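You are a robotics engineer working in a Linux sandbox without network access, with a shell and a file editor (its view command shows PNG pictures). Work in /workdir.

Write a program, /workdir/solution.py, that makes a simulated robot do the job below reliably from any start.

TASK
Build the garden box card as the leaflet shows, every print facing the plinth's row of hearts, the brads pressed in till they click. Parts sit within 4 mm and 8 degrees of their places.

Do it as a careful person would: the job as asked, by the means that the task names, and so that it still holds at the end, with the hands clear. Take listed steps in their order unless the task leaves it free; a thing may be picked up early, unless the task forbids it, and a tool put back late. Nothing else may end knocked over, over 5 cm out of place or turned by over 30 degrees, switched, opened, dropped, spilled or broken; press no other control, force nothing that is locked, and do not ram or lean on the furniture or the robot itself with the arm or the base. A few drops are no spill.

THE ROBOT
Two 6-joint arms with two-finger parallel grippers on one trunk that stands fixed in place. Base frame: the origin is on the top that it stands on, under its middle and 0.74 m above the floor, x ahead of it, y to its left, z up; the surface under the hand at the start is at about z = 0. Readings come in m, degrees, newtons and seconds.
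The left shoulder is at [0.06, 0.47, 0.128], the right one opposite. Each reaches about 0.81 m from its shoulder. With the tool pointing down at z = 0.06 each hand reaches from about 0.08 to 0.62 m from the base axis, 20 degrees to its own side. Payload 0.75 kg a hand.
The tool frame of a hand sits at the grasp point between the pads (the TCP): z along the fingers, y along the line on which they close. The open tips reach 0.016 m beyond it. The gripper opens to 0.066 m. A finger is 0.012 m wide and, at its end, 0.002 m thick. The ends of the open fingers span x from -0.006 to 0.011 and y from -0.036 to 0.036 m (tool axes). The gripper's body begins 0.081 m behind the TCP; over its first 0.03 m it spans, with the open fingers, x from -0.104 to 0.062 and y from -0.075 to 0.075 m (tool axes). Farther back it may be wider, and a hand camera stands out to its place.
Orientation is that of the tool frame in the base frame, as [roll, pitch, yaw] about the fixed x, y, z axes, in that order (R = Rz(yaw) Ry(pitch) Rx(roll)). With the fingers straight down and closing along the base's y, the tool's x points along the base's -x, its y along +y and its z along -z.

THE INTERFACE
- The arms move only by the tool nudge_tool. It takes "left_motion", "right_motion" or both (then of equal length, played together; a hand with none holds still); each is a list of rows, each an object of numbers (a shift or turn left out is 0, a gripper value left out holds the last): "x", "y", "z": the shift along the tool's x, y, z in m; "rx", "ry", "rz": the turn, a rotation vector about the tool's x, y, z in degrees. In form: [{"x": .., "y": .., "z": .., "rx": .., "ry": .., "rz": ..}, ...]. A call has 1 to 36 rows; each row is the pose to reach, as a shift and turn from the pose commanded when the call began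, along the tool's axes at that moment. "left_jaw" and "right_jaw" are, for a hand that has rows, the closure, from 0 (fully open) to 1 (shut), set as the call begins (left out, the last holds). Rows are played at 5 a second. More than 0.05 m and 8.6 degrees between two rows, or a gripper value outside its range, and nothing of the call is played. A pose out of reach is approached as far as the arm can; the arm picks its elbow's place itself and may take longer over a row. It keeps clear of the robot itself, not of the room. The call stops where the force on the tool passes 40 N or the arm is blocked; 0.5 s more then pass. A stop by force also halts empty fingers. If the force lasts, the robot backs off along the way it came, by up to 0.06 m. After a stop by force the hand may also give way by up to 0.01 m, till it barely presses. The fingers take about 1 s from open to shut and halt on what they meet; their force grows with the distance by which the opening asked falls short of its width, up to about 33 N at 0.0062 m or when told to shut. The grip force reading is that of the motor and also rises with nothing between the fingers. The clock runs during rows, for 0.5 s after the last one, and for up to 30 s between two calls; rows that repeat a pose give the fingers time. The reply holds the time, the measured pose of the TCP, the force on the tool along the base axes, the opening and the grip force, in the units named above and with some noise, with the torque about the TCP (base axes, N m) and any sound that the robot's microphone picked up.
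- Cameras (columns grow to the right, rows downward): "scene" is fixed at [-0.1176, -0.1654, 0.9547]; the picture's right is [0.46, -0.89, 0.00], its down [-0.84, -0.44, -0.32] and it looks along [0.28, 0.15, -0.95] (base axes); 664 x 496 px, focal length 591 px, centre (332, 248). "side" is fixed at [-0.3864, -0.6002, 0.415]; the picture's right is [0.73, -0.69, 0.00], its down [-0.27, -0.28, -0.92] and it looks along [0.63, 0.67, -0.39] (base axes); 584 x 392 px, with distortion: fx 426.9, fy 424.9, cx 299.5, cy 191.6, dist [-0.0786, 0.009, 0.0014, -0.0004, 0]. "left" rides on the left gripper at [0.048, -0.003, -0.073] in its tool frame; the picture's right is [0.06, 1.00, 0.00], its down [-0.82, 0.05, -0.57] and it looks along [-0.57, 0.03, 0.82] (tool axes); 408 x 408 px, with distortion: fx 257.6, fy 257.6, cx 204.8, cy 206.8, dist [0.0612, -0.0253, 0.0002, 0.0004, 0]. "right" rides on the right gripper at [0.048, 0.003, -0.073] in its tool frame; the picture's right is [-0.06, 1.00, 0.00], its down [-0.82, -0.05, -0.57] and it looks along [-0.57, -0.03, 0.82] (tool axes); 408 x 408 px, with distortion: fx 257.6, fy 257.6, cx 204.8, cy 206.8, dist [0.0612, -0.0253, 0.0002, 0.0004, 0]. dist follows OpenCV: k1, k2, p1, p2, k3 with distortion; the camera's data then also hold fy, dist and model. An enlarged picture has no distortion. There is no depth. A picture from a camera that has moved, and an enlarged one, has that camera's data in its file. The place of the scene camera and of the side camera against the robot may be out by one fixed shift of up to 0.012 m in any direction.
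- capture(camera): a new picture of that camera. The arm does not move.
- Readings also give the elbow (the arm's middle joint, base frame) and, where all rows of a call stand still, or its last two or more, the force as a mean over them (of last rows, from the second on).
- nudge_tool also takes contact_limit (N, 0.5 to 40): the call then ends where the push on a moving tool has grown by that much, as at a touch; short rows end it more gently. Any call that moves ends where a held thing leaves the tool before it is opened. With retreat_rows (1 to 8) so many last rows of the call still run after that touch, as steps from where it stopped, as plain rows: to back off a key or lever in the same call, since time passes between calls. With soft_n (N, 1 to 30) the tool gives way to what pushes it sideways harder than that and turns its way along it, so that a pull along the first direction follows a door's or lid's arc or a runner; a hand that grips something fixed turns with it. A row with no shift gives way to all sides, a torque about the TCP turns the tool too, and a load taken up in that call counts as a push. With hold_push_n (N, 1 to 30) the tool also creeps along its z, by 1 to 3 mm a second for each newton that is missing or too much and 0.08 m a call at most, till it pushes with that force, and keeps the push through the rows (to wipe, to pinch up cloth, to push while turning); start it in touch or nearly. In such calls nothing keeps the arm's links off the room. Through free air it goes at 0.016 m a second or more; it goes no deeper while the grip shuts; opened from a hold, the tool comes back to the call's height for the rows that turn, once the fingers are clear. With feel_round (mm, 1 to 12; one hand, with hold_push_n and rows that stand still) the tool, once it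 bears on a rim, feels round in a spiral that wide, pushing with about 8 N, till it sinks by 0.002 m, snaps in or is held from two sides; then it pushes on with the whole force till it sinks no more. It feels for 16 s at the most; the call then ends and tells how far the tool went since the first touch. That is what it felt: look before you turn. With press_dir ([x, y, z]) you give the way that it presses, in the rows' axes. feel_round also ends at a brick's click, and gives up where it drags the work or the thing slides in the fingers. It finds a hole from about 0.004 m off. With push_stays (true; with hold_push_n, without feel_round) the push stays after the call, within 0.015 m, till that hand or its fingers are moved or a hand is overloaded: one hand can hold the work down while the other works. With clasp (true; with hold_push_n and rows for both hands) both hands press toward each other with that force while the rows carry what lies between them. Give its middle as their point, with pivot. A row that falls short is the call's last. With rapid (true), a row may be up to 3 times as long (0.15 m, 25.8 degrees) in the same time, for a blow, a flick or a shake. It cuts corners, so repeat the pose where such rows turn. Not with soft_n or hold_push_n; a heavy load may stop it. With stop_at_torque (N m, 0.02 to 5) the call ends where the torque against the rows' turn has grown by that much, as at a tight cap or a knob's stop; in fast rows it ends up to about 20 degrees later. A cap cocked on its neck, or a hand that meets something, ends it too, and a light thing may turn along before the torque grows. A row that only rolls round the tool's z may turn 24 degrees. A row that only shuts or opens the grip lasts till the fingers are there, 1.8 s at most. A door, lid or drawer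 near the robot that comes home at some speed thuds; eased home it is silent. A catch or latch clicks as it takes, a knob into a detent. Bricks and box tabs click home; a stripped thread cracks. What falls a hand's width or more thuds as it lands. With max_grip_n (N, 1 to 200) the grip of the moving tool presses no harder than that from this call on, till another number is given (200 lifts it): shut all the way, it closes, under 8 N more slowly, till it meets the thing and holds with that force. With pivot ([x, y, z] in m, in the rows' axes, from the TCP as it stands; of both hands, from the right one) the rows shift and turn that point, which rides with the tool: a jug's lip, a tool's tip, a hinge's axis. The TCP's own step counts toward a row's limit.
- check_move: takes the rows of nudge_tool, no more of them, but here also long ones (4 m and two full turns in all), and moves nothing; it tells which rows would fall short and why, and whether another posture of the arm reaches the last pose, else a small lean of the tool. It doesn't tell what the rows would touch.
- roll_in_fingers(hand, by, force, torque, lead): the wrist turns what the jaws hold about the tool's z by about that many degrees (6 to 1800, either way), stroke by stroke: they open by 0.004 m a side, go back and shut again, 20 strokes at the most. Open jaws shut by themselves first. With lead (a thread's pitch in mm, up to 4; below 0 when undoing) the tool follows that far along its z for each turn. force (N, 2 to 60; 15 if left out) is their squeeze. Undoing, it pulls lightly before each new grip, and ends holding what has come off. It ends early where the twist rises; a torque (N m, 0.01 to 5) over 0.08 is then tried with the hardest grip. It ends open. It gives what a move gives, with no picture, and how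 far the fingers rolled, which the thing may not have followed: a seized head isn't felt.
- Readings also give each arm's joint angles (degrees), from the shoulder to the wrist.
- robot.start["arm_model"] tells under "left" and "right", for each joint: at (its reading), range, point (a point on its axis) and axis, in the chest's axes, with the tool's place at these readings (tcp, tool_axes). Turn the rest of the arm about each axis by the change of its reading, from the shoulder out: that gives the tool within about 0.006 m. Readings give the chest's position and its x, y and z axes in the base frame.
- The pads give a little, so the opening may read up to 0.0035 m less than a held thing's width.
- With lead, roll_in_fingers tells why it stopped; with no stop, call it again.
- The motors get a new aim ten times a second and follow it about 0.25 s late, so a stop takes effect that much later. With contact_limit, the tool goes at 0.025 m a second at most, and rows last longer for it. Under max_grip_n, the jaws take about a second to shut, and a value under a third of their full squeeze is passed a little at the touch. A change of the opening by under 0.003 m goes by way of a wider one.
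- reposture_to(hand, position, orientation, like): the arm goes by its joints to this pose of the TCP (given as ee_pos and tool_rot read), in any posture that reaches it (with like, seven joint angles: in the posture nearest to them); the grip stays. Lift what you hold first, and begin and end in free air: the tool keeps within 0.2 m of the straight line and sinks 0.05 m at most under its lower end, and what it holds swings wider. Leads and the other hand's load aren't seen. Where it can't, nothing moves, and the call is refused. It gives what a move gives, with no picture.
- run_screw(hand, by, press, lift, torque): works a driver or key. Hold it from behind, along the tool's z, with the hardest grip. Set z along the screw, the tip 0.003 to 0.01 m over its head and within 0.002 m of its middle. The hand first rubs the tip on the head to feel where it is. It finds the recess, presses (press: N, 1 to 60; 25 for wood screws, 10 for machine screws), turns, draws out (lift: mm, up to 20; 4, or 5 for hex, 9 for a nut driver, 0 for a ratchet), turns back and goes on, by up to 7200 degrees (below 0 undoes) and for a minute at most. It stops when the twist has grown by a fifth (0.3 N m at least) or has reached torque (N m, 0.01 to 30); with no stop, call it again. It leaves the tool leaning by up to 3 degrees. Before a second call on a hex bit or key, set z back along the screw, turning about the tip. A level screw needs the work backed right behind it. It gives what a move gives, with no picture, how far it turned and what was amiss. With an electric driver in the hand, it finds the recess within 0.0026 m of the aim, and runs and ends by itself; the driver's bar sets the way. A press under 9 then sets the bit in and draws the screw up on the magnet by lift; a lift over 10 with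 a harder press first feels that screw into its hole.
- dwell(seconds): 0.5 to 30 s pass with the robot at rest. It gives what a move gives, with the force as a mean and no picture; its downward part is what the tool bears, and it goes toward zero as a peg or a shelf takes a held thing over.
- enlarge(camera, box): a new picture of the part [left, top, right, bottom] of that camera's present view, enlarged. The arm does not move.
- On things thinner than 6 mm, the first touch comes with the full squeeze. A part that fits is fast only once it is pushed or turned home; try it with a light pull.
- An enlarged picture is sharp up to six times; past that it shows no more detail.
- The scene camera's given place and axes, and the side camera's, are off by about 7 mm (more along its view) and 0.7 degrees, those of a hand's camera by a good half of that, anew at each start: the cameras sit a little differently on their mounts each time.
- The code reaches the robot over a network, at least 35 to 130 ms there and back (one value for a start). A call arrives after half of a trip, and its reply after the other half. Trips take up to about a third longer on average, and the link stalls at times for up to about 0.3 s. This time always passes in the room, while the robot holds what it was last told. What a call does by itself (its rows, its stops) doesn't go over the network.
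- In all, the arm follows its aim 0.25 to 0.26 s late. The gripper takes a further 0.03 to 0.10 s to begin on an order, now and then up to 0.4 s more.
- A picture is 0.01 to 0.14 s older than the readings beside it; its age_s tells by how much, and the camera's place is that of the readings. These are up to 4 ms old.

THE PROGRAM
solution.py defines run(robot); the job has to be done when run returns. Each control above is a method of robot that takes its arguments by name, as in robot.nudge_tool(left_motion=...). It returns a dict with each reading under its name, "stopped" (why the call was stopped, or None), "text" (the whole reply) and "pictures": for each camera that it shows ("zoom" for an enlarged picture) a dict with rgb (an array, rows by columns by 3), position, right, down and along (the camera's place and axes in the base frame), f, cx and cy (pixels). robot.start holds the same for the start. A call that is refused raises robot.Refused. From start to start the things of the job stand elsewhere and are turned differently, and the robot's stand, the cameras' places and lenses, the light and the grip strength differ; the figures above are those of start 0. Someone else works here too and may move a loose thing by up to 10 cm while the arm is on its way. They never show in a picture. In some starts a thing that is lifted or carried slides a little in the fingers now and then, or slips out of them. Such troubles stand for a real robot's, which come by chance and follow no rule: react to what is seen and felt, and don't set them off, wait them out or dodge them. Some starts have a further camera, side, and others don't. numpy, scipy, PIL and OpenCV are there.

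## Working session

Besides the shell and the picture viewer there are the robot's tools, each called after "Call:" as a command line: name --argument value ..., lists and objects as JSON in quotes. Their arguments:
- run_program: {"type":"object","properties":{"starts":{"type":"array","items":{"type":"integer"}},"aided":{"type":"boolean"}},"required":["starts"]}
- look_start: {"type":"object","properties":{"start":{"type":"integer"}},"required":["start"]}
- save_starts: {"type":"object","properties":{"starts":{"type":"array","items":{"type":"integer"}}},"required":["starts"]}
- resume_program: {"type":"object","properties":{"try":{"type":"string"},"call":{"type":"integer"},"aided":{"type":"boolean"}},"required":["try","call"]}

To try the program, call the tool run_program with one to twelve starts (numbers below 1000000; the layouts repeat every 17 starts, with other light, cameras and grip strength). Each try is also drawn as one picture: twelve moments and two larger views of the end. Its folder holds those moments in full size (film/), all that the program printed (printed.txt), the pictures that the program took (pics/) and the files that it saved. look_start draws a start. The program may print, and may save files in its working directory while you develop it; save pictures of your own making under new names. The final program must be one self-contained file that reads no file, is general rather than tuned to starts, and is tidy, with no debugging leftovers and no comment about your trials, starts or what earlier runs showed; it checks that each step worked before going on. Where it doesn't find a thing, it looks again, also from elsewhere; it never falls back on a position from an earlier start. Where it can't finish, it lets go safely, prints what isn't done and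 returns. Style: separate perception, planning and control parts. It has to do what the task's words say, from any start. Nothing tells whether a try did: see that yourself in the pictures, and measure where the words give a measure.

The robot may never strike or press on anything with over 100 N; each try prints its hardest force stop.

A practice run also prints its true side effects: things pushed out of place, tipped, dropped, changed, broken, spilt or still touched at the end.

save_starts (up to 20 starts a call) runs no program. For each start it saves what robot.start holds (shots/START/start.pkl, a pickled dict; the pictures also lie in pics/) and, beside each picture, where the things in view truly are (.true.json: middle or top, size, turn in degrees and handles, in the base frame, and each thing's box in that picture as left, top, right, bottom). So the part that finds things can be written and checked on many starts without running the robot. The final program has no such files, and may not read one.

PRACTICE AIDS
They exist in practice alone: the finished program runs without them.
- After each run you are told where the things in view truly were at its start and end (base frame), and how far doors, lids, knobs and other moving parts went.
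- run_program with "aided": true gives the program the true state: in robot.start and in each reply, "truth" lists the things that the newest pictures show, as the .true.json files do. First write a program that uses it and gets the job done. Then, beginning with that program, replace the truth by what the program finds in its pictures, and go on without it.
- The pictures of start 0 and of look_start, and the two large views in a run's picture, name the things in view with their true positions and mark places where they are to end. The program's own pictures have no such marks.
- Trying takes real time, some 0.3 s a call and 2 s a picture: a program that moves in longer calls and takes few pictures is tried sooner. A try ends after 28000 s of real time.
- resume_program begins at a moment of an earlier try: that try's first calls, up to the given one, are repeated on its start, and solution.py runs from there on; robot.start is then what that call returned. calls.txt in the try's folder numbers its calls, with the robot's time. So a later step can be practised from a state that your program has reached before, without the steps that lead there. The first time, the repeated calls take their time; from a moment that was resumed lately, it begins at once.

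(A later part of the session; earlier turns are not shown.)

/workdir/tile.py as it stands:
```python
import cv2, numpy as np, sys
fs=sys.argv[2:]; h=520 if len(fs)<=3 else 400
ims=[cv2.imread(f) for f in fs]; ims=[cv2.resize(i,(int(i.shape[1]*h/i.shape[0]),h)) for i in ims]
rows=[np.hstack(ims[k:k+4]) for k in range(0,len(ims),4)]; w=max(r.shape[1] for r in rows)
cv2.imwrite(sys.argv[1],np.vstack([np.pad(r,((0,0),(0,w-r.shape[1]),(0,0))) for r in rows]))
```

```bash
cd /workdir && python3 tile.py /tmp/t.png runs/036_start87/o041.jpg runs/036_start87/o044.jpg runs/036_start87/o046.jpg runs/036_start87/o052.jpg runs/036_start87/o056.jpg runs/036_start87/o063.jpg; sed -n '/^ 598/,/^ 606/p' runs/036_start87/log.txt | cut -c1-240
```

```text
 598   touch right err [0.4 0.5 -0.5] F [-0.3, 1.9, 1.7] gap 0.0162
 599   see 43 left -> roof OK roo60:0.93 rel [-1.3 -0.2 -0.0 -0.0 -0.0 0.0] own [-1.3 -0.2 -0.0 -0.0 -0.0 0.0] 0.4s
 599   see 44 left -> brad 2 OK bra25:0.72 rel [-0.4 0.0 0.2 -0.0 -7.6 0.0] own [-0.4 -0.0 0.3 -0.0 -7.6 0.0] 0.1s
 599   see 45 left -> brad 2 FAIL bra20:0.75 rel [0.0 0.0 -0.0 0.0 -0.0 -0.0] own [0.0 -0.0 0.0 -0.0 -0.0 0.0] 0.1s
 599   see 46 left -> brad 2 OK bra21:0.86 rel [0.2 -0.0 2.3 -0.8 -27.1 -0.0] own [0.2 -0.0 2.3 -0.8 -27.1 -0.0] 0.1s
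 600 SOUND heard: snap
 600   touch right err [-0.1 1.2 7.3] F [2.4, 4.7, 4.1] gap 0.0158
 601   see 47 left -> plinth OK hil22:0.86 sky76:0.17 lef28:0.57 rig126:0.35 red68:0.63 but78:0.74 ora27:0.74 sun76:0.97 tre24:0.92 clo94:0.91 roo117:0.26 bra94:0.17 bra39:0.67 rel [-0.1 -0.1 0.0 -0.0 0.0 0.0] own [-0.0 -0.0 0.0 -0.0 -0.0 0
 601   see 48 left -> plinth FAIL hil22:0.86 sky76:0.16 lef28:0.54 rig120:0.35 red69:0.64 but78:0.77 ora27:0.74 sun76:0.97 tre24:0.96 clo94:0.90 roo117:0.26 bra94:0.19 bra43:0.60 rel [0.0 0.0 -0.0 -0.0 -0.0 0.0] own [-0.0 -0.0 0.0 0.0 -0.0 
 601   see 49 left -> plinth FAIL hil22:0.86 sky76:0.16 lef28:0.54 rig120:0.35 red69:0.64 but78:0.77 ora27:0.74 sun76:0.97 tre24:0.96 clo94:0.90 roo117:0.26 bra94:0.19 bra43:0.63 rel [0.0 0.0 -0.0 -0.0 -0.0 0.0] own [-0.0 -0.0 0.0 0.0 -0.0 
 601   see 50 left -> left wall FAIL lef28:0.54 rel [0.0 -0.0 -0.0 -0.0 -0.0 0.0] own [0.0 0.0 0.0 -0.0 -0.0 -0.0] 0.1s
 601   see 51 left -> right wall OK rig113:0.75 rel [-0.0 -0.0 0.0 -2.2 -0.0 -0.0] own [-0.0 -0.0 0.0 -2.2 -0.0 -0.0] 0.1s
 601   see 52 left -> roof FAIL roo131:0.20 bra94:0.26 bra12:0.58 rel [-0.0 0.0 0.0 -0.0 0.0 -0.0] own [0.0 -0.0 0.0 -0.0 0.0 -0.0] 0.2s
 601   offset roof [-0.6 -0.9 0.0 0.3 -0.0 -0.0]
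 601   settle right 0 [-0.6 -0.0 -0.0] -> [-0.6 -0.0 -0.0]
 602   gap right [25.0] [25.1] 0.0
 603   touch right err [-0.6 -0.6 1.8] F [0.3, 0.0, -2.4] gap 0.0251
 605   see 53 left -> plinth OK hil22:0.73 sky76:0.17 lef28:0.46 rig126:0.83 red68:0.71 but78:0.72 ora27:0.33 sun76:0.92 tre25:0.96 clo95:0.89 roo115:0.29 bra94:0.20 bra57:0.82 rel [0.1 0.0 0.0 0.0 -0.0 -0.0] own [0.0 0.0 -0.0 -0.0 -0.0 -0.
 605   see 54 left -> left wall FAIL lef28:0.43 rel [0.0 0.0 -0.0 0.0 -0.0 -0.0] own [0.0 0.0 0.0 0.0 0.0 -0.0] 0.1s
 605   see 55 left -> right wall OK rig127:0.79 rel [0.0 -0.0 0.0 -1.5 -0.0 -0.0] own [-0.0 0.0 0.0 -1.5 -0.0 -0.0] 0.1s
 605   see 56 left -> roof FAIL roo125:0.34 bra94:0.34 bra57:0.81 rel [-0.0 0.0 0.0 -0.0 -0.0 -0.0] own [0.0 0.0 0.0 0.0 -0.0 -0.0] 0.2s
 605   offset roof [-0.8 -0.8 0.0 0.3 -0.0 -0.2]
 605   state plinth [185.5 56.9 17.3] -90.6 left [ 2.3  0.4  0.  -5.3 -2.1  1.4] [0.3 0.0 0.2 -0.2 -0.1 -0.0] right [-0.2 -0.  -0.3 -0.6  0.9 -1.8] [-0.0 -0.0 -0.0 0.0 -0.0 -0.0]
 605 == brad 3 sim 1018 real 304
 608   sight right [-34.5 -87.1 11.0] {0: (0, 0.968), 44: (280, 0.937), 90: (240, 0.934), 180: (0, 0.814)}
 610   sight right [-34.5 -87.1 11.0] {0: (0, 0.978), 44: (20, 0.929), 90: (330, 0.866), 180: (0, 0.832)}
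 610   see 57 right -> brad 3 OK bra88:0.98 rel [-0.8 0.5 -1.3 -0.4 0.2 2.1] own [-0.8 0.6 -0.9 -0.4 0.2 2.1] 0.4s
 610   bradplan right grip [ 0.34 -0.   -0.94] [ 0. -1.  0.] at [-33.9 -88.8 7.1] axis [0.01 0.01 1.  ] hole 0 spin 119 1.6s
 613   see 58 right -> brad 3 OK bra60:0.88 rel [-0.5 -0.8 -1.4 -0.1 0.1 0.0] own [-0.4 -0.8 -0.8 -0.1 0.1 0.0] 0.3s
 615   see 59 right -> brad 3 OK bra60:0.95 rel [0.1 -0.1 -0.4 -0.0 -0.3 0.0] own [0.0 -0.1 -0.2 -0.0 -0.3 -0.0] 0.3s
 616   settle right 1 [0.0 -0.4 -3.3] -> [-0.5 0.2 -0.2]
 618   settle right 1 [-0.5 0.1 1.5] -> [-1.2 0.4 0.8]
 620   gap right [0.0] [16.2] 33.4
 621   touch right err [0.0 -1.1 0.0] F [0.3, 0.5, -3.0] gap 0.0162
 624   see 60 left -> plinth OK mea24:0.71 hil42:0.74 sky85:0.29 lef88:0.72 rig131:0.76 red95:0.76 but103:0.87 pin12:0.83 ora50:0.84 sun78:0.83 tre12:1.00 clo97:0.95 roo136:0.33 bra94:0.35 bra56:0.89 rel [0.4 -0.4 0.6 -0.0 -0.0 -0.1] own [-
 624   see 61 left -> left wall OK lef88:0.73 rel [0.1 0.0 0.0 -0.2 0.0 0.0] own [0.0 -0.0 0.0 -0.2 0.0 0.0] 0.1s
 624   see 62 left -> right wall OK rig131:0.91 rel [0.0 -0.0 0.0 -2.1 -0.0 0.0] own [0.0 -0.0 0.0 -2.1 -0.0 0.0] 0.1s
 624   see 63 left -> roof FAIL roo136:0.34 bra94:0.38 bra56:0.89 rel [0.0 0.0 0.0 -0.0 0.0 0.0] own [0.0 0.0 0.0 0.0 0.0 -0.0] 0.2s
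 627   see 64 right -> roof FAIL roo83:0.45 bra86:0.38 rel [0.0 -0.0 -0.0 -0.0 -0.0 -0.0] own [-0.0 -0.0 0.0 -0.0 0.0 -0.0] 0.3s
 628   touch right err [0.5 0.1 0.9] F [1.2, 7.2, 0.5] gap 0.0162
 629   see 65 left -> roof FAIL roo74:0.19 bra64:0.14 bra56:0.64 rel [0.0 -0.0 0.0 0.0 0.0 -0.0] own [-0.0 -0.0 0.0 -0.0 0.0 -0.0] 0.3s
 629   see 66 left -> roof FAIL roo73:0.21 bra65:0.34 bra56:0.82 rel [0.0 -0.0 0.0 0.0 0.0 -0.0] own [-0.0 -0.0 0.0 -0.0 0.0 -0.0] 0.1s
 629   see 67 left -> roof FAIL roo73:0.19 bra71:0.54 bra58:0.62 rel [0.0 -0.0 0.0 0.0 0.0 -0.0] own [-0.0 -0.0 0.0 -0.0 0.0 -0.0] 0.1s
 629 LOST roof
 629 LOST plinth
 632   see 68 scene -> plinth OK pli68:1.00 ban87:1.00 mea117:0.81 sky76:1.00 lef102:0.51 rig115:0.54 sun48:0.94 tre8:1.00 clo46:0.96 roo180:0.65 bra60:0.88 bra32:1.00 rel [0.1 0.5 0.1 0.1 -0.1 0.2] own [0.2 0.5 0.0 0.0 -0.0 0.2] 0.4s
 632   see 69 scene -> plinth OK pli68:1.00 ban87:1.00 mea117:0.81 sky76:1.00 lef102:0.51 rig115:0.54 sun48:0.94 tre8:1.00 clo46:0.96 roo180:0.65 bra60:0.88 bra32:1.00 rel [0.4 0.2 0.1 0.1 -0.1 0.1] own [0.5 0.1 0.0 0.0 -0.0 0.2] 0.4s
 632   see 70 scene -> plinth OK pli68:1.00 ban87:1.00 mea117:0.82 sky76:1.00 lef102:0.52 rig115:0.50 sun48:0.94 tre9:1.00 clo46:0.96 roo180:0.65 bra60:0.87 bra32:1.00 rel [0.7 0.1 0.1 0.1 -0.1 -0.7] own [0.8 0.1 0.0 0.0 -0.0 -0.6] 0.4s
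 632   see 71 scene -> plinth OK pli67:0.61 ban87:0.99 mea117:0.81 sky76:1.00 lef102:0.42 rig115:0.66 sun48:0.71 tre8:1.00 clo46:0.85 roo180:0.72 bra60:0.95 bra31:1.00 rel [-0.5 0.8 0.2 0.1 -0.1 0.6] own [-0.5 0.8 0.0 0.0 -0.0 0.6] 0.4s
 634   see 72 left -> plinth OK mea16:0.88 hil49:0.86 sky84:0.32 lef76:0.71 rig123:0.89 red82:0.76 but93:0.86 ora39:0.90 sun73:0.81 tre12:1.00 clo94:0.91 roo148:0.29 bra94:0.38 bra56:0.89 rel [0.8 -0.7 0.5 -0.1 -0.1 -0.2] own [0.1 -0.0 0.0 
 634   see 73 left -> left wall OK lef76:0.71 rel [0.0 0.0 0.0 -0.2 0.0 0.0] own [0.0 -0.0 -0.0 -0.2 0.0 0.0] 0.0s
 634   see 74 left -> right wall OK rig123:0.86 rel [0.0 -0.0 0.0 -2.2 -0.0 0.0] own [0.0 -0.0 0.0 -2.2 -0.0 0.0] 0.1s
 634   see 75 left -> roof FAIL roo148:0.29 bra94:0.38 bra56:0.89 rel [-0.0 0.0 0.0 0.0 0.0 -0.0] own [-0.0 0.0 0.0 -0.0 -0.0 0.0] 0.1s
 637   see 76 right -> roof OK roo96:0.32 bra86:0.72 rel [-0.3 -1.9 0.7 -0.0 0.1 0.4] own [-0.1 -0.0 0.0 0.0 0.0 0.1] 0.3s
 637   see 77 right -> brad 3 OK bra34:1.00 rel [1.3 -0.0 -0.9 0.0 0.8 -0.0] own [1.3 -0.0 -0.9 0.0 0.8 0.0] 0.1s
 638   touch right err [0.1 -0.4 -2.9] F [0.3, 6.3, 1.5] gap 0.0162
 639   see 78 left -> roof FAIL roo65:0.18 bra64:0.09 bra56:0.57 rel [0.0 0.0 0.0 0.0 0.0 -0.0] own [-0.0 -0.0 0.0 0.0 -0.0 0.0] 0.4s
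 639   see 79 left -> roof FAIL roo65:0.23 bra64:0.33 bra56:0.70 rel [0.0 0.0 0.0 0.0 0.0 -0.0] own [-0.0 -0.0 0.0 0.0 -0.0 0.0] 0.1s
 639   see 80 left -> roof FAIL roo69:0.30 bra70:0.61 bra57:0.75 rel [0.0 0.0 0.0 0.0 0.0 -0.0] own [-0.0 -0.0 0.0 0.0 -0.0 0.0] 0.1s
 639 LOST roof
 639 LOST plinth
 642   see 81 scene -> plinth OK pli68:1.00 ban87:1.00 mea117:0.85 sky76:1.00 lef102:0.71 rig115:0.49 sun49:0.86 tre12:1.00 clo46:0.89 roo179:0.63 bra60:0.95 bra31:1.00 rel [0.6 0.1 0.1 0.0 -0.1 0.1] own [0.6 0.1 0.0 0.0 -0.0 0.1] 0.3s
 642   see 82 scene -> plinth OK pli68:1.00 ban87:1.00 mea117:0.85 sky76:1.00 lef102:0.71 rig115:0.46 sun49:0.86 tre12:1.00 clo46:0.93 roo180:0.63 bra60:0.97 bra31:1.00 rel [-0.1 0.2 0.1 0.0 -0.1 0.3] own [-0.1 0.2 0.0 0.0 -0.0 0.3] 0.3s
 642   see 83 scene -> plinth OK pli68:1.00 ban87:1.00 mea117:0.85 sky76:1.00 lef102:0.71 rig115:0.46 sun49:0.86 tre12:1.00 clo46:0.96 roo180:0.63 bra60:0.97 bra31:1.00 rel [0.1 -0.3 0.1 0.0 -0.1 0.2] own [0.1 -0.3 0.0 0.0 -0.0 0.2] 0.3s
 642   see 84 scene -> plinth OK pli68:1.00 ban87:1.00 mea117:0.85 sky76:1.00 lef102:0.73 rig115:0.99 sun48:0.85 tre12:1.00 clo46:0.96 roo180:0.62 bra60:0.90 bra31:1.00 rel [-0.8 0.4 0.1 0.0 -0.0 0.8] own [-0.8 0.4 0.0 0.0 -0.0 0.8] 0.3s
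 644   see 85 left -> plinth OK mea30:0.67 hil41:0.76 sky83:0.20 lef96:0.75 rig135:0.81 red109:0.76 but112:0.90 pin14:0.86 ora63:0.76 sun77:0.84 tre11:1.00 clo98:0.86 roo160:0.34 bra94:0.33 bra56:0.79 rel [-0.1 -0.1 0.6 -0.0 -0.0 -0.0] own 
 644   see 86 left -> left wall OK lef96:0.74 rel [0.0 0.0 0.0 -0.3 0.0 0.0] own [0.0 0.0 -0.0 -0.3 0.0 0.0] 0.1s
 644   see 87 left -> right wall OK rig135:0.90 rel [0.0 -0.0 0.0 -2.1 -0.0 0.0] own [0.0 -0.0 0.0 -2.1 -0.0 0.0] 0.1s
 644   see 88 left -> roof FAIL roo149:0.36 bra94:0.33 bra56:0.86 rel [0.0 -0.0 0.0 -0.0 -0.0 -0.0] own [0.0 0.0 0.0 0.0 -0.0 -0.0] 0.1s
 647   see 89 right -> roof OK roo96:0.33 bra86:0.83 rel [-0.2 -0.9 0.8 0.0 0.1 0.3] own [-0.0 0.0 0.0 0.0 0.0 0.0] 0.3s
 647   see 90 right -> brad 3 OK bra35:1.00 rel [-0.0 -0.0 -0.1 0.0 -0.0 -0.0] own [-0.0 -0.0 -0.1 0.0 -0.0 -0.0] 0.1s
 648   touch right err [1.3 -0.1 -2.3] F [0.7, 5.2, 0.9] gap 0.0162
 649   see 91 left -> roof FAIL roo68:0.15 bra66:0.17 bra56:0.73 rel [-0.0 0.0 0.0 -0.0 -0.0 0.0] own [0.0 0.0 0.0 0.0 0.0 -0.0] 0.4s
 649   see 92 left -> roof FAIL roo67:0.22 bra67:0.33 bra56:0.79 rel [-0.0 0.0 0.0 -0.0 -0.0 0.0] own [0.0 0.0 0.0 0.0 0.0 -0.0] 0.1s
 649   see 93 left -> roof FAIL roo70:0.21 bra73:0.63 bra56:0.73 rel [-0.0 0.0 0.0 -0.0 -0.0 0.0] own [0.0 0.0 0.0 0.0 0.0 -0.0] 0.1s
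 649 LOST roof
 649 LOST plinth
 652   see 94 scene -> plinth OK pli68:1.00 ban87:1.00 mea117:0.87 sky76:1.00 lef102:0.74 rig115:0.58 sun48:0.92 tre12:1.00 clo46:0.98 roo169:0.70 bra60:0.97 bra31:1.00 rel [0.1 0.2 0.1 0.0 -0.0 0.0] own [0.1 0.2 0.0 0.0 -0.0 0.0] 0.4s
 652   see 95 scene -> plinth OK pli68:1.00 ban87:1.00 mea117:0.87 sky76:1.00 lef102:0.74 rig115:0.57 sun48:0.92 tre12:1.00 clo46:0.98 roo169:0.70 bra60:0.98 bra31:1.00 rel [0.2 -0.0 0.1 0.0 -0.0 0.2] own [0.2 -0.1 0.0 0.0 -0.0 0.2] 0.4s
 652   see 96 scene -> plinth OK pli68:1.00 ban87:1.00 mea117:0.87 sky76:1.00 lef102:0.75 rig114:0.98 sun48:0.92 tre12:1.00 clo46:0.98 roo168:0.68 bra60:0.88 bra31:1.00 rel [-0.1 -0.1 0.1 0.0 -0.0 -0.2] own [-0.1 -0.1 0.0 -0.0 0.0 -0.2] 0.4
 654   see 97 left -> plinth OK mea27:0.74 hil42:0.79 sky83:0.23 lef90:0.74 rig134:0.81 red103:0.73 but108:0.89 pin12:0.83 ora55:0.80 sun77:0.86 tre12:0.92 clo98:0.94 roo160:0.30 bra94:0.35 bra56:0.86 rel [0.0 -0.2 0.7 0.0 -0.0 -0.1] own [-
 654   see 98 left -> left wall OK lef90:0.74 rel [0.0 0.0 0.0 -0.2 0.0 0.0] own [0.0 -0.0 -0.0 -0.2 -0.0 0.0] 0.1s
 654   see 99 left -> right wall OK rig133:0.87 rel [0.0 -0.0 0.0 -2.2 -0.0 0.0] own [0.0 -0.0 0.0 -2.2 -0.0 0.0] 0.1s
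 654   see 100 left -> roof FAIL roo149:0.24 bra94:0.36 bra56:0.89 rel [-0.0 0.0 0.0 0.0 -0.0 -0.0] own [0.0 0.0 0.0 0.0 -0.0 0.0] 0.2s
 657   see 101 right -> roof OK roo86:0.41 bra86:0.87 rel [-0.1 -0.6 0.8 0.0 0.1 0.2] own [-0.0 0.0 0.0 0.0 0.0 0.0] 0.4s
 657   see 102 right -> brad 3 OK bra34:1.00 rel [-0.0 0.0 -0.1 0.0 -0.0 -0.0] own [-0.0 0.0 -0.1 0.0 -0.0 0.0] 0.1s
 658   touch right err [-0.0 1.2 5.3] F [0.3, 2.4, 1.2] gap 0.0162
 659   see 103 left -> roof FAIL roo74:0.19 bra67:0.28 bra56:0.71 rel [0.0 0.0 0.0 0.0 0.0 -0.0] own [0.0 0.0 0.0 -0.0 0.0 0.0] 0.4s
 659   see 104 left -> roof FAIL roo76:0.33 bra72:0.46 bra57:0.53 rel [0.0 0.0 0.0 0.0 0.0 -0.0] own [0.0 0.0 0.0 -0.0 0.0 0.0] 0.1s
 659   see 105 left -> roof FAIL roo76:0.26 bra73:0.67 bra56:0.66 rel [0.0 0.0 0.0 0.0 0.0 -0.0] own [0.0 0.0 0.0 -0.0 0.0 0.0] 0.2s
 659 LOST roof
 659 LOST plinth
 662   see 106 scene -> plinth OK pli68:1.00 ban87:1.00 mea117:0.85 sky76:1.00 lef102:0.78 rig109:1.00 sun48:0.94 tre12:1.00 clo46:0.98 roo169:0.71 bra60:1.00 bra31:1.00 rel [0.2 0.2 0.1 0.0 -0.0 -0.1] own [0.2 0.2 0.0 -0.0 0.0 -0.1] 0.4s
 664   see 107 left -> plinth OK mea24:0.71 hil42:0.74 sky83:0.36 lef88:0.72 rig130:0.78 red95:0.75 but103:0.86 pin10:0.80 ora50:0.84 sun78:0.87 tre11:1.00 clo96:0.93 roo160:0.34 bra94:0.38 bra56:0.89 rel [-0.2 0.0 0.6 0.0 -0.0 -0.0] own [-
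 664   see 108 left -> left wall OK lef87:0.71 rel [0.1 0.0 0.0 -0.2 0.0 0.0] own [0.0 -0.0 -0.0 -0.2 0.0 0.0] 0.1s
 664   see 109 left -> right wall OK rig130:0.90 rel [0.0 -0.0 0.0 -2.1 -0.0 0.0] own [0.0 -0.0 0.0 -2.1 -0.0 0.0] 0.1s
 664   see 110 left -> roof FAIL roo161:0.34 bra94:0.37 bra56:0.89 rel [-0.0 0.0 0.0 -0.0 0.0 0.0] own [0.0 0.0 0.0 0.0 -0.0 0.0] 0.2s
 667   see 111 right -> roof OK roo86:0.36 bra86:0.87 rel [0.1 -0.6 0.7 0.0 0.0 0.2] own [-0.0 0.0 0.0 0.0 0.0 0.0] 0.4s
 667   see 112 right -> brad 3 OK bra34:1.00 rel [-0.1 0.0 -0.1 0.0 0.0 -0.0] own [-0.1 0.0 -0.1 0.0 0.0 0.0] 0.1s
 668   touch right err [1.5 -0.6 -4.6] F [0.1, 6.1, 0.9] gap 0.0162
 669   see 113 left -> roof FAIL roo76:0.16 bra66:0.32 bra56:0.71 rel [0.0 -0.0 0.0 0.0 -0.0 -0.0] own [0.0 0.0 0.0 0.0 0.0 0.0] 0.4s
 669   see 114 left -> roof FAIL roo76:0.20 bra66:0.32 bra56:0.79 rel [0.0 -0.0 0.0 0.0 -0.0 -0.0] own [0.0 0.0 0.0 0.0 0.0 0.0] 0.1s
 669   see 115 left -> roof FAIL roo66:0.21 bra72:0.69 bra56:0.80 rel [0.0 -0.0 0.0 0.0 -0.0 -0.0] own [0.0 0.0 0.0 0.0 0.0 0.0] 0.2s
 669 LOST roof
 669 LOST plinth
 672   see 116 scene -> plinth OK pli69:0.62 ban87:0.97 mea117:0.80 sky76:0.88 lef102:0.63 rig107:0.61 sun47:0.66 tre10:1.00 clo46:0.87 roo168:0.79 bra60:0.97 bra31:1.00 rel [0.2 -0.0 0.2 0.0 0.0 -0.0] own [0.2 0.0 0.0 0.0 0.0 -0.0] 0.3s
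 672   see 117 scene -> plinth OK pli68:0.62 ban87:0.97 mea117:0.80 sky76:0.87 lef102:0.61 rig107:0.59 sun47:0.66 tre10:1.00 clo46:0.87 roo168:0.79 bra60:0.97 bra31:1.00 rel [-0.6 -0.1 0.2 0.0 0.0 -0.2] own [-0.6 -0.1 0.0 0.0 0.0 -0.2] 0.3s
 672   see 118 scene -> plinth OK pli68:0.62 ban87:0.97 mea117:0.81 sky76:0.88 lef102:0.62 rig107:0.59 sun47:0.66 tre10:1.00 clo46:0.87 roo168:0.79 bra60:0.97 bra31:1.00 rel [0.1 0.0 0.2 0.0 0.0 0.8] own [0.1 0.0 0.0 0.0 0.0 0.8] 0.3s
 672   see 119 scene -> plinth OK pli68:0.62 ban87:0.97 mea117:0.80 sky76:0.88 lef102:0.61 rig107:0.59 sun47:0.64 tre10:1.00 clo46:0.87 roo168:0.79 bra60:0.97 bra31:1.00 rel [-1.4 -0.1 0.2 0.0 0.0 0.7] own [-1.4 -0.1 0.0 0.0 0.0 0.7] 0.3s
 674   see 120 left -> plinth OK mea23:0.52 hil42:0.62 sky83:0.36 lef88:0.56 rig129:0.77 red93:0.58 but102:0.63 pin10:0.20 ora48:0.52 sun78:0.65 tre10:0.20 clo95:0.33 roo161:0.31 bra94:0.31 bra56:0.71 rel [-1.4 0.6 0.4 0.2 0.2 0.2] own [-0.
 674   see 121 left -> plinth FAIL mea21:0.71 hil43:0.79 sky83:0.55 lef81:0.14 rig129:0.69 red90:0.80 but100:0.75 pin8:0.75 ora45:0.87 sun77:0.83 tre12:0.50 clo97:0.88 roo161:0.32 bra94:0.19 bra56:0.71 rel [0.0 0.0 -0.0 -0.0 -0.0 -0.0] own 
 674   see 122 left -> plinth FAIL mea23:0.57 hil44:0.64 sky85:0.51 lef86:0.38 rig129:0.67 red93:0.61 but100:0.56 pin8:0.25 ora47:0.51 sun76:0.83 tre9:0.44 clo95:0.71 roo161:0.37 bra94:0.27 bra56:0.71 rel [0.0 0.0 -0.0 -0.0 -0.0 -0.0] own [
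 674   see 123 left -> left wall FAIL lef86:0.64 rel [0.0 0.0 0.0 -0.0 0.0 0.0] own [-0.0 0.0 0.0 -0.0 -0.0 0.0] 0.1s
< truncated lines 114-138 >
....0 0.0 -0.0 0.0] 0.1s
 689   see 145 left -> roof FAIL roo67:0.25 bra87:0.57 bra56:0.29 rel [0.0 0.0 0.0 0.0 0.0 0.0] own [0.0 0.0 0.0 0.0 -0.0 0.0] 0.1s
 689 LOST roof
 689 LOST plinth
 692   see 146 scene -> plinth OK pli69:0.62 ban87:0.97 mea117:0.79 sky76:0.96 lef102:0.64 rig104:0.64 sun47:0.64 tre8:1.00 clo46:0.87 roo169:0.80 bra60:1.00 bra31:1.00 rel [0.5 -0.2 0.2 0.0 0.0 0.2] own [0.4 -0.2 0.0 0.0 0.0 0.2] 0.4s
 692   see 147 scene -> plinth OK pli69:0.62 ban87:0.97 mea117:0.79 sky76:0.96 lef102:0.64 rig104:0.64 sun47:0.64 tre8:1.00 clo46:0.87 roo169:0.80 bra60:1.00 bra31:1.00 rel [0.3 0.0 0.2 0.0 0.0 0.1] own [0.3 0.1 0.0 0.0 0.0 0.1] 0.4s
 692   see 148 scene -> plinth OK pli69:0.62 ban87:0.97 mea117:0.79 sky76:0.96 lef102:0.64 rig104:0.64 sun47:0.64 tre8:1.00 clo46:0.87 roo169:0.80 bra60:1.00 bra31:1.00 rel [0.0 -0.3 0.2 0.0 0.0 0.2] own [0.0 -0.2 0.0 0.0 0.0 0.2] 0.4s
 692   see 149 scene -> plinth OK pli69:0.62 ban87:0.97 mea117:0.79 sky76:0.96 lef102:0.64 rig104:0.64 sun47:0.64 tre8:1.00 clo46:0.87 roo169:0.81 bra60:1.00 bra31:1.00 rel [-1.0 0.2 0.2 0.0 0.0 0.8] own [-1.0 0.3 0.0 0.0 0.0 0.8] 0.4s
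 694   see 150 left -> plinth OK mea16:0.50 hil48:0.69 sky85:0.36 lef77:0.69 rig124:0.93 red82:0.65 but94:0.67 ora39:0.44 sun72:0.83 tre10:0.60 clo93:0.40 roo160:0.26 bra94:0.27 bra56:0.70 rel [-1.2 0.5 0.2 0.2 0.2 0.2] own [-0.1 -0.0 0.0 0
 694   see 151 left -> plinth FAIL mea16:0.81 hil49:0.69 sky83:0.40 lef73:0.21 rig123:0.87 red81:0.78 but93:0.74 ora39:0.87 sun72:0.82 tre12:0.58 clo93:0.87 roo160:0.36 bra94:0.24 bra56:0.70 rel [-0.0 -0.0 0.0 -0.0 0.0 0.0] own [0.0 -0.0 0.
 694   see 152 left -> plinth FAIL mea16:0.81 hil49:0.69 sky83:0.39 lef73:0.19 rig123:0.87 red81:0.78 but93:0.73 ora38:0.87 sun72:0.82 tre12:0.58 clo93:0.87 roo160:0.36 bra94:0.24 bra56:0.70 rel [-0.0 -0.0 0.0 -0.0 0.0 0.0] own [0.0 -0.0 0.
 694   see 153 left -> left wall FAIL lef80:0.64 rel [0.0 0.0 -0.0 -0.0 0.0 -0.0] own [0.0 -0.0 0.0 -0.0 -0.0 -0.0] 0.1s
 694   see 154 left -> right wall OK rig124:0.94 rel [-0.0 -0.0 -0.0 -0.6 -0.0 0.0] own [-0.0 -0.0 -0.0 -0.6 -0.0 0.0] 0.1s
 694   see 155 left -> roof FAIL roo149:0.33 bra94:0.40 bra56:0.91 rel [0.0 0.0 0.0 0.0 -0.0 -0.0] own [0.0 -0.0 -0.0 0.0 -0.0 0.0] 0.2s
 697   see 156 right -> roof OK roo85:0.35 bra86:0.90 rel [0.5 0.0 0.3 0.0 -0.0 0.1] own [0.0 0.0 -0.0 0.0 -0.0 -0.0] 0.4s
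 697   see 157 right -> brad 3 OK bra34:1.00 rel [-0.0 -0.0 0.0 0.0 0.0 -0.0] own [-0.0 -0.0 0.0 0.0 0.0 -0.0] 0.1s
 698   touch right err [0.3 0.4 -1.2] F [0.5, 4.5, 0.8] gap 0.0162
 699   see 158 left -> roof FAIL roo78:0.29 bra65:0.22 bra56:0.41 rel [0.0 0.0 -0.0 -0.0 -0.0 0.0] own [0.0 0.0 0.0 0.0 -0.0 0.0] 0.3s
 699   see 159 left -> roof FAIL roo69:0.23 bra77:0.69 bra57:0.74 rel [0.0 0.0 -0.0 -0.0 -0.0 0.0] own [0.0 0.0 0.0 0.0 -0.0 0.0] 0.1s
 699   see 160 left -> roof FAIL roo69:0.22 bra77:0.70 bra57:0.77 rel [0.0 0.0 -0.0 -0.0 -0.0 0.0] own [0.0 0.0 0.0 0.0 -0.0 0.0] 0.1s
 699 LOST roof
 699 LOST plinth
 702   see 161 scene -> plinth OK pli69:0.55 ban87:0.98 mea117:0.80 sky76:0.96 lef102:0.64 rig104:0.62 sun47:0.66 tre6:1.00 clo45:0.87 roo169:0.82 bra60:0.97 bra31:1.00 rel [1.0 0.1 0.1 0.0 0.0 0.1] own [1.0 0.1 0.0 0.0 0.0 0.1] 0.3s
 702   see 162 scene -> plinth OK pli69:0.55 ban87:0.98 mea117:0.80 sky76:0.96 lef102:0.64 rig104:0.62 sun47:0.66 tre6:1.00 clo45:0.87 roo169:0.82 bra60:0.97 bra31:1.00 rel [0.8 0.0 0.1 0.0 0.0 0.6] own [0.7 0.0 0.0 0.0 0.0 0.6] 0.3s
 702   see 163 scene -> plinth OK pli69:0.55 ban87:0.98 mea117:0.80 sky76:0.96 lef102:0.64 rig104:0.62 sun47:0.66 tre6:1.00 clo45:0.87 roo169:0.82 bra60:0.97 bra31:1.00 rel [-0.1 0.1 0.1 0.0 0.0 -0.3] own [-0.1 0.1 0.0 0.0 0.0 -0.3] 0.3s
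 702   see 164 scene -> plinth OK pli69:0.55 ban87:0.98 mea117:0.80 sky76:0.96 lef102:0.64 rig104:0.62 sun47:0.64 tre6:1.00 clo45:0.87 roo169:0.82 bra60:0.97 bra31:1.00 rel [-1.1 -0.6 0.1 0.0 0.0 -0.9] own [-1.1 -0.6 0.0 0.0 0.0 -0.9] 0.3s
 704   see 165 left -> plinth OK mea28:0.57 hil39:0.64 sky86:0.29 lef91:0.65 rig134:0.92 red105:0.71 but108:0.63 pin10:0.30 ora57:0.54 sun79:0.75 tre10:0.60 clo97:0.40 roo160:0.38 bra94:0.29 bra56:0.64 rel [-1.2 0.6 0.6 0.2 0.2 0.2] own [-0
 704   see 166 left -> plinth FAIL mea28:0.57 hil43:0.63 sky87:0.26 lef90:0.64 rig134:0.88 red104:0.68 but107:0.63 pin9:0.33 ora55:0.56 sun78:0.78 tre8:0.75 clo96:0.58 roo160:0.37 bra94:0.30 bra56:0.68 rel [-0.0 -0.0 0.0 -0.0 -0.0 -0.0] own
 704   see 167 left -> plinth FAIL mea27:0.70 hil42:0.69 sky83:0.42 lef90:0.24 rig133:0.85 red103:0.82 but108:0.76 pin12:0.75 ora55:0.73 sun77:0.78 tre12:0.33 clo98:0.84 roo160:0.36 bra94:0.19 bra56:0.70 rel [-0.0 -0.0 0.0 -0.0 -0.0 -0.0] o
 704   see 168 left -> left wall FAIL lef91:0.64 rel [0.0 -0.0 0.0 -0.0 0.0 0.0] own [-0.0 0.0 0.0 0.0 0.0 -0.0] 0.1s
 704   see 169 left -> right wall OK rig134:0.93 rel [-0.0 -0.1 -0.0 -0.7 -0.0 -0.0] own [-0.0 -0.0 -0.0 -0.7 -0.0 -0.0] 0.1s
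 704   see 170 left -> roof FAIL roo148:0.39 bra94:0.43 bra56:0.82 rel [0.0 0.0 0.0 0.0 0.0 -0.0] own [0.0 0.0 0.0 -0.0 -0.0 -0.0] 0.1s
 707   see 171 right -> roof OK roo86:0.36 bra86:0.86 rel [0.6 -0.0 0.4 0.0 -0.0 0.1] own [0.0 0.0 0.0 0.0 -0.0 -0.0] 0.3s
 707   see 172 right -> brad 3 OK bra34:1.00 rel [-0.0 -0.0 0.0 0.0 0.1 -0.0] own [-0.0 -0.0 0.0 0.0 0.1 -0.0] 0.1s
 708   touch right err [1.6 -0.0 -2.0] F [1.2, 7.0, 1.4] gap 0.0162
 709   see 173 left -> roof FAIL roo79:0.25 bra70:0.21 bra56:0.62 rel [-0.0 0.0 0.0 -0.0 0.0 0.0] own [-0.0 -0.0 0.0 0.0 0.0 0.0] 0.4s
 709   see 174 left -> roof FAIL roo79:0.28 bra70:0.39 bra56:0.75 rel [-0.0 0.0 0.0 -0.0 0.0 0.0] own [-0.0 -0.0 0.0 0.0 0.0 0.0] 0.1s
 709   see 175 left -> roof FAIL roo71:0.20 bra94:0.60 bra56:0.64 rel [-0.0 0.0 0.0 -0.0 0.0 0.0] own [-0.0 -0.0 0.0 0.0 0.0 0.0] 0.1s
 709 LOST roof
 709 LOST plinth
 712   see 176 scene -> plinth OK pli69:0.58 ban87:0.95 mea117:0.81 sky76:0.99 lef102:0.67 rig104:0.64 sun47:0.66 tre6:1.00 clo45:0.87 roo169:0.82 bra60:1.00 bra31:1.00 rel [0.6 -0.0 0.1 0.0 0.0 -0.2] own [0.6 -0.0 0.0 0.0 0.0 -0.2] 0.4s
 712   see 177 scene -> plinth OK pli69:0.58 ban87:0.95 mea117:0.81 sky76:0.99 lef102:0.66 rig104:0.62 sun47:0.66 tre6:1.00 clo45:0.87 roo169:0.82 bra60:1.00 bra31:1.00 rel [-0.1 0.0 0.1 0.0 0.0 0.3] own [-0.1 0.0 0.0 0.0 0.0 0.3] 0.4s
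 712   see 178 scene -> plinth OK pli69:0.58 ban87:0.97 mea117:0.81 sky76:0.99 lef102:0.67 rig104:0.64 sun47:0.66 tre6:1.00 clo45:0.87 roo169:0.82 bra60:1.00 bra31:1.00 rel [0.2 -0.0 0.1 0.0 0.0 0.1] own [0.2 -0.0 0.0 0.0 0.0 0.1] 0.4s
 712   see 179 scene -> plinth OK pli69:0.58 ban87:0.97 mea117:0.80 sky76:0.99 lef102:0.66 rig104:0.63 sun47:0.66 tre6:1.00 clo45:0.87 roo169:0.82 bra60:1.00 bra31:1.00 rel [-1.8 -0.2 0.1 0.0 0.0 -0.8] own [-1.8 -0.2 0.0 0.0 0.0 -0.8] 0.4s
 714   see 180 left -> plinth OK mea23:0.61 hil44:0.64 sky83:0.37 lef84:0.61 rig129:0.91 red93:0.73 but101:0.64 pin9:0.67 ora47:0.57 sun74:0.76 tre11:0.36 clo96:0.50 roo160:0.34 bra94:0.27 bra56:0.68 rel [-1.2 0.5 0.4 0.2 0.2 0.2] own [-0.1
 714   see 181 left -> plinth FAIL mea23:0.61 hil45:0.69 sky85:0.38 lef84:0.57 rig128:0.88 red92:0.70 but100:0.64 pin9:0.56 ora47:0.57 sun74:0.81 tre11:0.27 clo96:0.67 roo160:0.38 bra94:0.28 bra56:0.70 rel [0.0 -0.0 -0.0 0.0 -0.0 -0.0] own 
 714   see 182 left -> plinth FAIL mea21:0.57 hil45:0.71 sky83:0.46 lef79:0.23 rig130:0.87 red90:0.81 but100:0.77 pin9:0.67 ora45:0.84 sun74:0.84 tre13:0.62 clo96:0.77 roo160:0.38 bra94:0.26 bra56:0.68 rel [0.0 -0.0 -0.0 0.0 -0.0 -0.0] own 
 714   see 183 left -> left wall FAIL lef84:0.62 rel [0.0 -0.0 -0.0 -0.0 -0.0 0.0] own [0.0 0.0 -0.0 -0.0 -0.0 -0.0] 0.1s
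 714   see 184 left -> right wall OK rig129:0.93 rel [-0.0 -0.0 -0.0 -0.5 -0.0 0.0] own [-0.0 -0.0 -0.0 -0.5 -0.0 0.0] 0.1s
 714   see 185 left -> roof FAIL roo149:0.36 bra94:0.41 bra56:0.86 rel [-0.0 0.0 0.0 0.0 -0.0 -0.0] own [0.0 -0.0 -0.0 0.0 0.0 -0.0] 0.2s
 717   see 186 right -> roof OK roo85:0.51 bra86:0.91 rel [0.4 -0.0 0.4 0.0 0.0 0.1] own [-0.0 0.0 0.0 0.0 0.0 -0.0] 0.4s
 717   see 187 right -> brad 3 OK bra35:1.00 rel [-0.0 -0.0 0.0 0.0 0.1 -0.0] own [-0.0 -0.0 0.0 0.0 0.1 -0.0] 0.1s
 718   touch right err [1.5 -0.6 0.6] F [-0.8, 1.5, 0.1] gap 0.0162
 719   see 188 left -> roof FAIL roo83:0.25 bra66:0.26 bra56:0.50 rel [-0.0 0.0 0.0 -0.0 -0.0 0.0] own [0.0 0.0 0.0 0.0 0.0 0.0] 0.4s
 719   see 189 left -> roof FAIL roo71:0.42 bra73:0.51 bra57:0.49 rel [-0.0 0.0 0.0 -0.0 -0.0 0.0] own [0.0 0.0 0.0 0.0 0.0 0.0] 0.1s
 719   see 190 left -> roof FAIL roo72:0.15 bra76:0.75 bra56:0.54 rel [-0.0 0.0 0.0 -0.0 -0.0 0.0] own [0.0 0.0 0.0 0.0 0.0 0.0] 0.1s
 719 LOST roof
 719 LOST plinth
 722   see 191 scene -> plinth OK pli69:0.57 ban87:0.97 mea117:0.84 sky76:0.97 lef102:0.67 rig104:0.63 sun47:0.66 tre4:1.00 clo45:0.87 roo170:0.83 bra60:1.00 bra31:1.00 rel [0.3 -0.3 0.1 0.0 0.0 0.2] own [0.3 -0.3 0.0 0.0 0.0 0.2] 0.4s
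 722   see 192 scene -> plinth OK pli69:0.57 ban87:0.97 mea117:0.84 sky76:0.97 lef102:0.65 rig104:0.63 sun47:0.66 tre4:1.00 clo45:0.87 roo170:0.83 bra60:1.00 bra31:1.00 rel [0.2 -0.2 0.1 0.0 0.0 0.1] own [0.1 -0.2 0.0 0.0 0.0 0.1] 0.4s
 722   see 193 scene -> plinth OK pli69:0.57 ban87:0.97 mea117:0.84 sky76:0.97 lef102:0.65 rig104:0.63 sun47:0.66 tre4:1.00 clo45:0.87 roo170:0.82 bra60:1.00 bra31:1.00 rel [0.1 -0.2 0.1 0.0 0.0 0.2] own [0.1 -0.2 0.0 0.0 0.0 0.2] 0.3s
 722   see 194 scene -> plinth OK pli69:0.55 ban87:0.97 mea117:0.84 sky76:0.97 lef102:0.66 rig104:0.63 sun47:0.66 tre4:1.00 clo45:0.87 roo170:0.84 bra60:1.00 bra31:1.00 rel [-1.0 0.2 0.1 0.0 0.0 1.8] own [-1.0 0.2 0.0 0.0 0.0 1.8] 0.3s
 724   see 195 left -> plinth OK mea24:0.58 hil43:0.63 sky85:0.31 lef88:0.62 rig132:0.92 red95:0.71 but103:0.67 pin10:0.10 ora50:0.54 sun78:0.71 tre9:0.56 clo97:0.65 roo160:0.38 bra94:0.30 bra56:0.66 rel [-1.3 0.4 0.3 0.1 0.2 0.2] own [-0.1
 724   see 196 left -> plinth FAIL mea24:0.58 hil44:0.68 sky85:0.38 lef88:0.55 rig131:0.86 red95:0.75 but103:0.67 pin8:0.12 ora48:0.54 sun78:0.76 tre7:0.86 clo96:0.72 roo160:0.38 bra94:0.28 bra56:0.68 rel [0.0 0.0 0.0 -0.0 -0.0 0.0] own [0.
 724   see 197 left -> plinth FAIL mea24:0.58 hil44:0.68 sky85:0.38 lef88:0.55 rig131:0.87 red95:0.75 but103:0.67 pin8:0.12 ora48:0.54 sun78:0.76 tre7:0.86 clo96:0.72 roo160:0.38 bra94:0.28 bra56:0.68 rel [0.0 0.0 0.0 -0.0 -0.0 0.0] own [0.
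 724   see 198 left -> left wall FAIL lef87:0.69 rel [0.0 0.0 0.0 -0.0 -0.0 -0.0] own [0.0 0.0 0.0 0.0 0.0 0.0] 0.1s
 724   see 199 left -> right wall OK rig132:0.93 rel [-0.0 -0.0 -0.0 -0.5 -0.0 -0.0] own [-0.0 -0.0 0.0 -0.5 -0.0 -0.0] 0.1s
 724   see 200 left -> roof FAIL roo147:0.39 bra94:0.38 bra56:0.88 rel [-0.0 0.0 0.0 0.0 0.0 -0.0] own [-0.0 -0.0 -0.0 -0.0 0.0 -0.0] 0.1s
 727   see 201 right -> roof OK roo85:0.38 bra86:0.88 rel [0.6 0.0 0.2 0.0 -0.0 0.1] own [0.0 0.0 -0.0 0.0 -0.0 -0.0] 0.3s
 727   see 202 right -> brad 3 OK bra34:1.00 rel [-0.0 0.0 -0.0 0.0 -0.0 -0.0] own [-0.0 0.0 -0.0 0.0 -0.0 -0.0] 0.1s
 728   touch right err [1.6 -1.0 -2.4] F [1.1, 3.6, 1.7] gap 0.0162
 729   see 203 left -> roof FAIL roo79:0.29 bra69:0.17 bra56:0.41 rel [-0.0 0.0 0.0 0.0 -0.0 0.0] own [0.0 0.0 0.0 0.0 0.0 0.0] 0.4s
 729   see 204 left -> roof FAIL roo78:0.29 bra72:0.33 bra56:0.68 rel [-0.0 0.0 0.0 0.0 -0.0 0.0] own [0.0 0.0 0.0 0.0 0.0 0.0] 0.2s
 729   see 205 left -> roof FAIL roo69:0.10 bra94:0.52 bra56:0.45 rel [-0.0 0.0 0.0 0.0 -0.0 0.0] own [0.0 0.0 0.0 0.0 0.0 0.0] 0.2s
 729 LOST roof
 729 LOST plinth
 732   see 206 scene -> plinth OK pli68:0.63 ban87:0.98 mea117:0.85 sky76:0.95 lef102:0.60 rig104:0.75 sun47:0.62 tre2:1.00 clo45:0.93 roo170:0.74 bra60:1.00 bra31:0.90 rel [-0.2 -0.0 0.0 -0.0 -0.0 0.2] own [-0.2 -0.0 0.0 0.0 -0.0 0.2] 0.3s
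 732   see 207 scene -> plinth OK pli68:0.62 ban87:0.98 mea117:0.85 sky76:0.87 lef102:0.59 rig104:0.68 sun47:0.70 tre2:1.00 clo45:0.93 roo170:0.75 bra60:1.00 bra31:0.90 rel [-0.2 -0.2 0.0 -0.0 -0.0 0.2] own [-0.2 -0.2 0.0 0.0 -0.0 0.2] 0.3s
 732   see 208 scene -> plinth OK pli68:0.62 ban87:0.98 mea117:0.85 sky76:0.88 lef102:0.59 rig104:0.68 sun47:0.68 tre2:1.00 clo45:0.93 roo170:0.75 bra60:1.00 bra31:0.97 rel [-0.3 -0.3 0.0 -0.0 -0.0 0.1] own [-0.3 -0.3 0.0 0.0 -0.0 0.1] 0.3s
 732   see 209 scene -> plinth OK pli68:0.62 ban87:0.98 mea117:0.85 sky76:0.87 lef102:0.59 rig104:0.68 sun47:0.68 tre2:1.00 clo45:0.93 roo170:0.75 bra60:1.00 bra31:0.90 rel [2.0 0.4 0.0 -0.0 -0.0 0.2] own [2.0 0.4 0.0 0.0 -0.0 0.2] 0.3s
 734   see 210 left -> plinth OK mea25:0.56 hil44:0.66 sky83:0.83 lef83:0.16 rig132:0.72 red99:0.75 but105:0.79 pin12:0.25 ora50:0.64 sun77:0.81 tre13:0.85 clo97:0.61 roo160:0.76 bra94:0.33 bra56:0.36 rel [0.8 -1.0 0.0 -0.2 -0.3 -0.3] own [
 734   see 211 left -> left wall OK lef83:0.80 rel [-0.0 -0.0 -0.1 1.5 -0.0 0.0] own [0.0 0.0 -0.0 1.5 0.0 0.0] 0.1s
 734   see 212 left -> right wall OK rig131:0.76 rel [0.1 -0.0 0.1 -2.6 -0.0 0.0] own [0.0 0.0 0.0 -2.6 -0.0 0.0] 0.1s
 734   see 213 left -> roof FAIL roo150:0.84 bra94:0.54 bra56:0.50 rel [-0.0 0.0 0.0 0.0 -0.0 -0.0] own [-0.0 -0.0 0.0 0.0 -0.0 0.0] 0.2s
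 737   see 214 right -> roof OK roo85:0.98 bra86:0.57 rel [1.5 0.2 -0.4 -0.0 -0.1 0.2] own [0.0 0.0 0.0 -0.0 0.0 0.0] 0.4s
 737   see 215 right -> brad 3 OK bra35:0.83 rel [-0.0 -0.0 0.0 0.0 0.2 -0.0] own [-0.0 -0.0 0.0 0.0 0.2 0.0] 0.1s
 738   touch right err [1.5 0.4 -3.6] F [1.7, 6.2, 1.0] gap 0.0162
 739   see 216 left -> roof FAIL roo66:0.61 bra66:0.20 bra56:0.05 rel [0.0 0.0 0.0 0.0 0.0 -0.0] own [0.0 -0.0 0.0 0.0 -0.0 -0.0] 0.3s
 739   see 217 left -> roof FAIL roo78:0.68 bra61:0.77 bra56:0.23 rel [0.0 0.0 0.0 0.0 0.0 -0.0] own [0.0 -0.0 0.0 0.0 -0.0 -0.0] 0.1s
 739   see 218 left -> roof FAIL roo78:0.72 bra61:0.77 bra56:0.29 rel [0.0 0.0 0.0 0.0 0.0 -0.0] own [0.0 -0.0 0.0 0.0 -0.0 -0.0] 0.1s
 739 Traceback (most recent call last):
  File "solution.py", line 2972, in run
    try: step(); status(B)
         ~~~~^^
  File "solution.py", line 2812, in <lambda>
    yield brad.name, lambda brad=brad: self.insist(self.build_brad, brad)
                                       ~~~~~~~~~~~^^^^^^^^^^^^^^^^^^^^^^^
  File "solution.py", line 2385, in insist
    raise setback
  File "solution.py", line 2382, in insist
    return step(*arguments)
  File "solution.py", line 2767, in build_brad
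    self.seat_brad(self.arms[self.plans[brad].side], brad)
    ~~~~~~~~~~~~~~^^^^^^^^^^^^^^^^^^^^^^^^^^^^^^^^^^^^^^^^
  File "solution.py", line 2733, in seat_brad
    watch.measure(roof, around)
    ~~~~~~~~~~~~~^^^^^^^^^^^^^^
  File "solution.py", line 2349, in measure
    while not self.lookout.see(self.arm, thing, self.part, points):
              ~~~~~~~~~~~~~~~~^^^^^^^^^^^^^^^^^^^^^^^^^^^^^^^^^^^^
  File "solution.py", line 2201, in see
    raise Lost(thing)
<run_path>.Lost: the roof is not where it was

 740   gap left [66.0] [65.7] 0.0
 741   touch left err [-1.6 0.5 -1.6] F [1.3, -0.3, -2.2] gap 0.0657
 743   touch right err [-2.0 -1.4 -5.9] F [0.1, -1.0, -2.5] gap 0.0162
 747   touch right err [0.6 -0.0 1.3] F [-0.1, 1.0, 1.9] gap 0.0162
 748   gap right [24.2] [24.1] 0.0
 749   touch right err [0.8 0.6 -3.2] F [0.7, -0.4, -2.5] gap 0.0241
```

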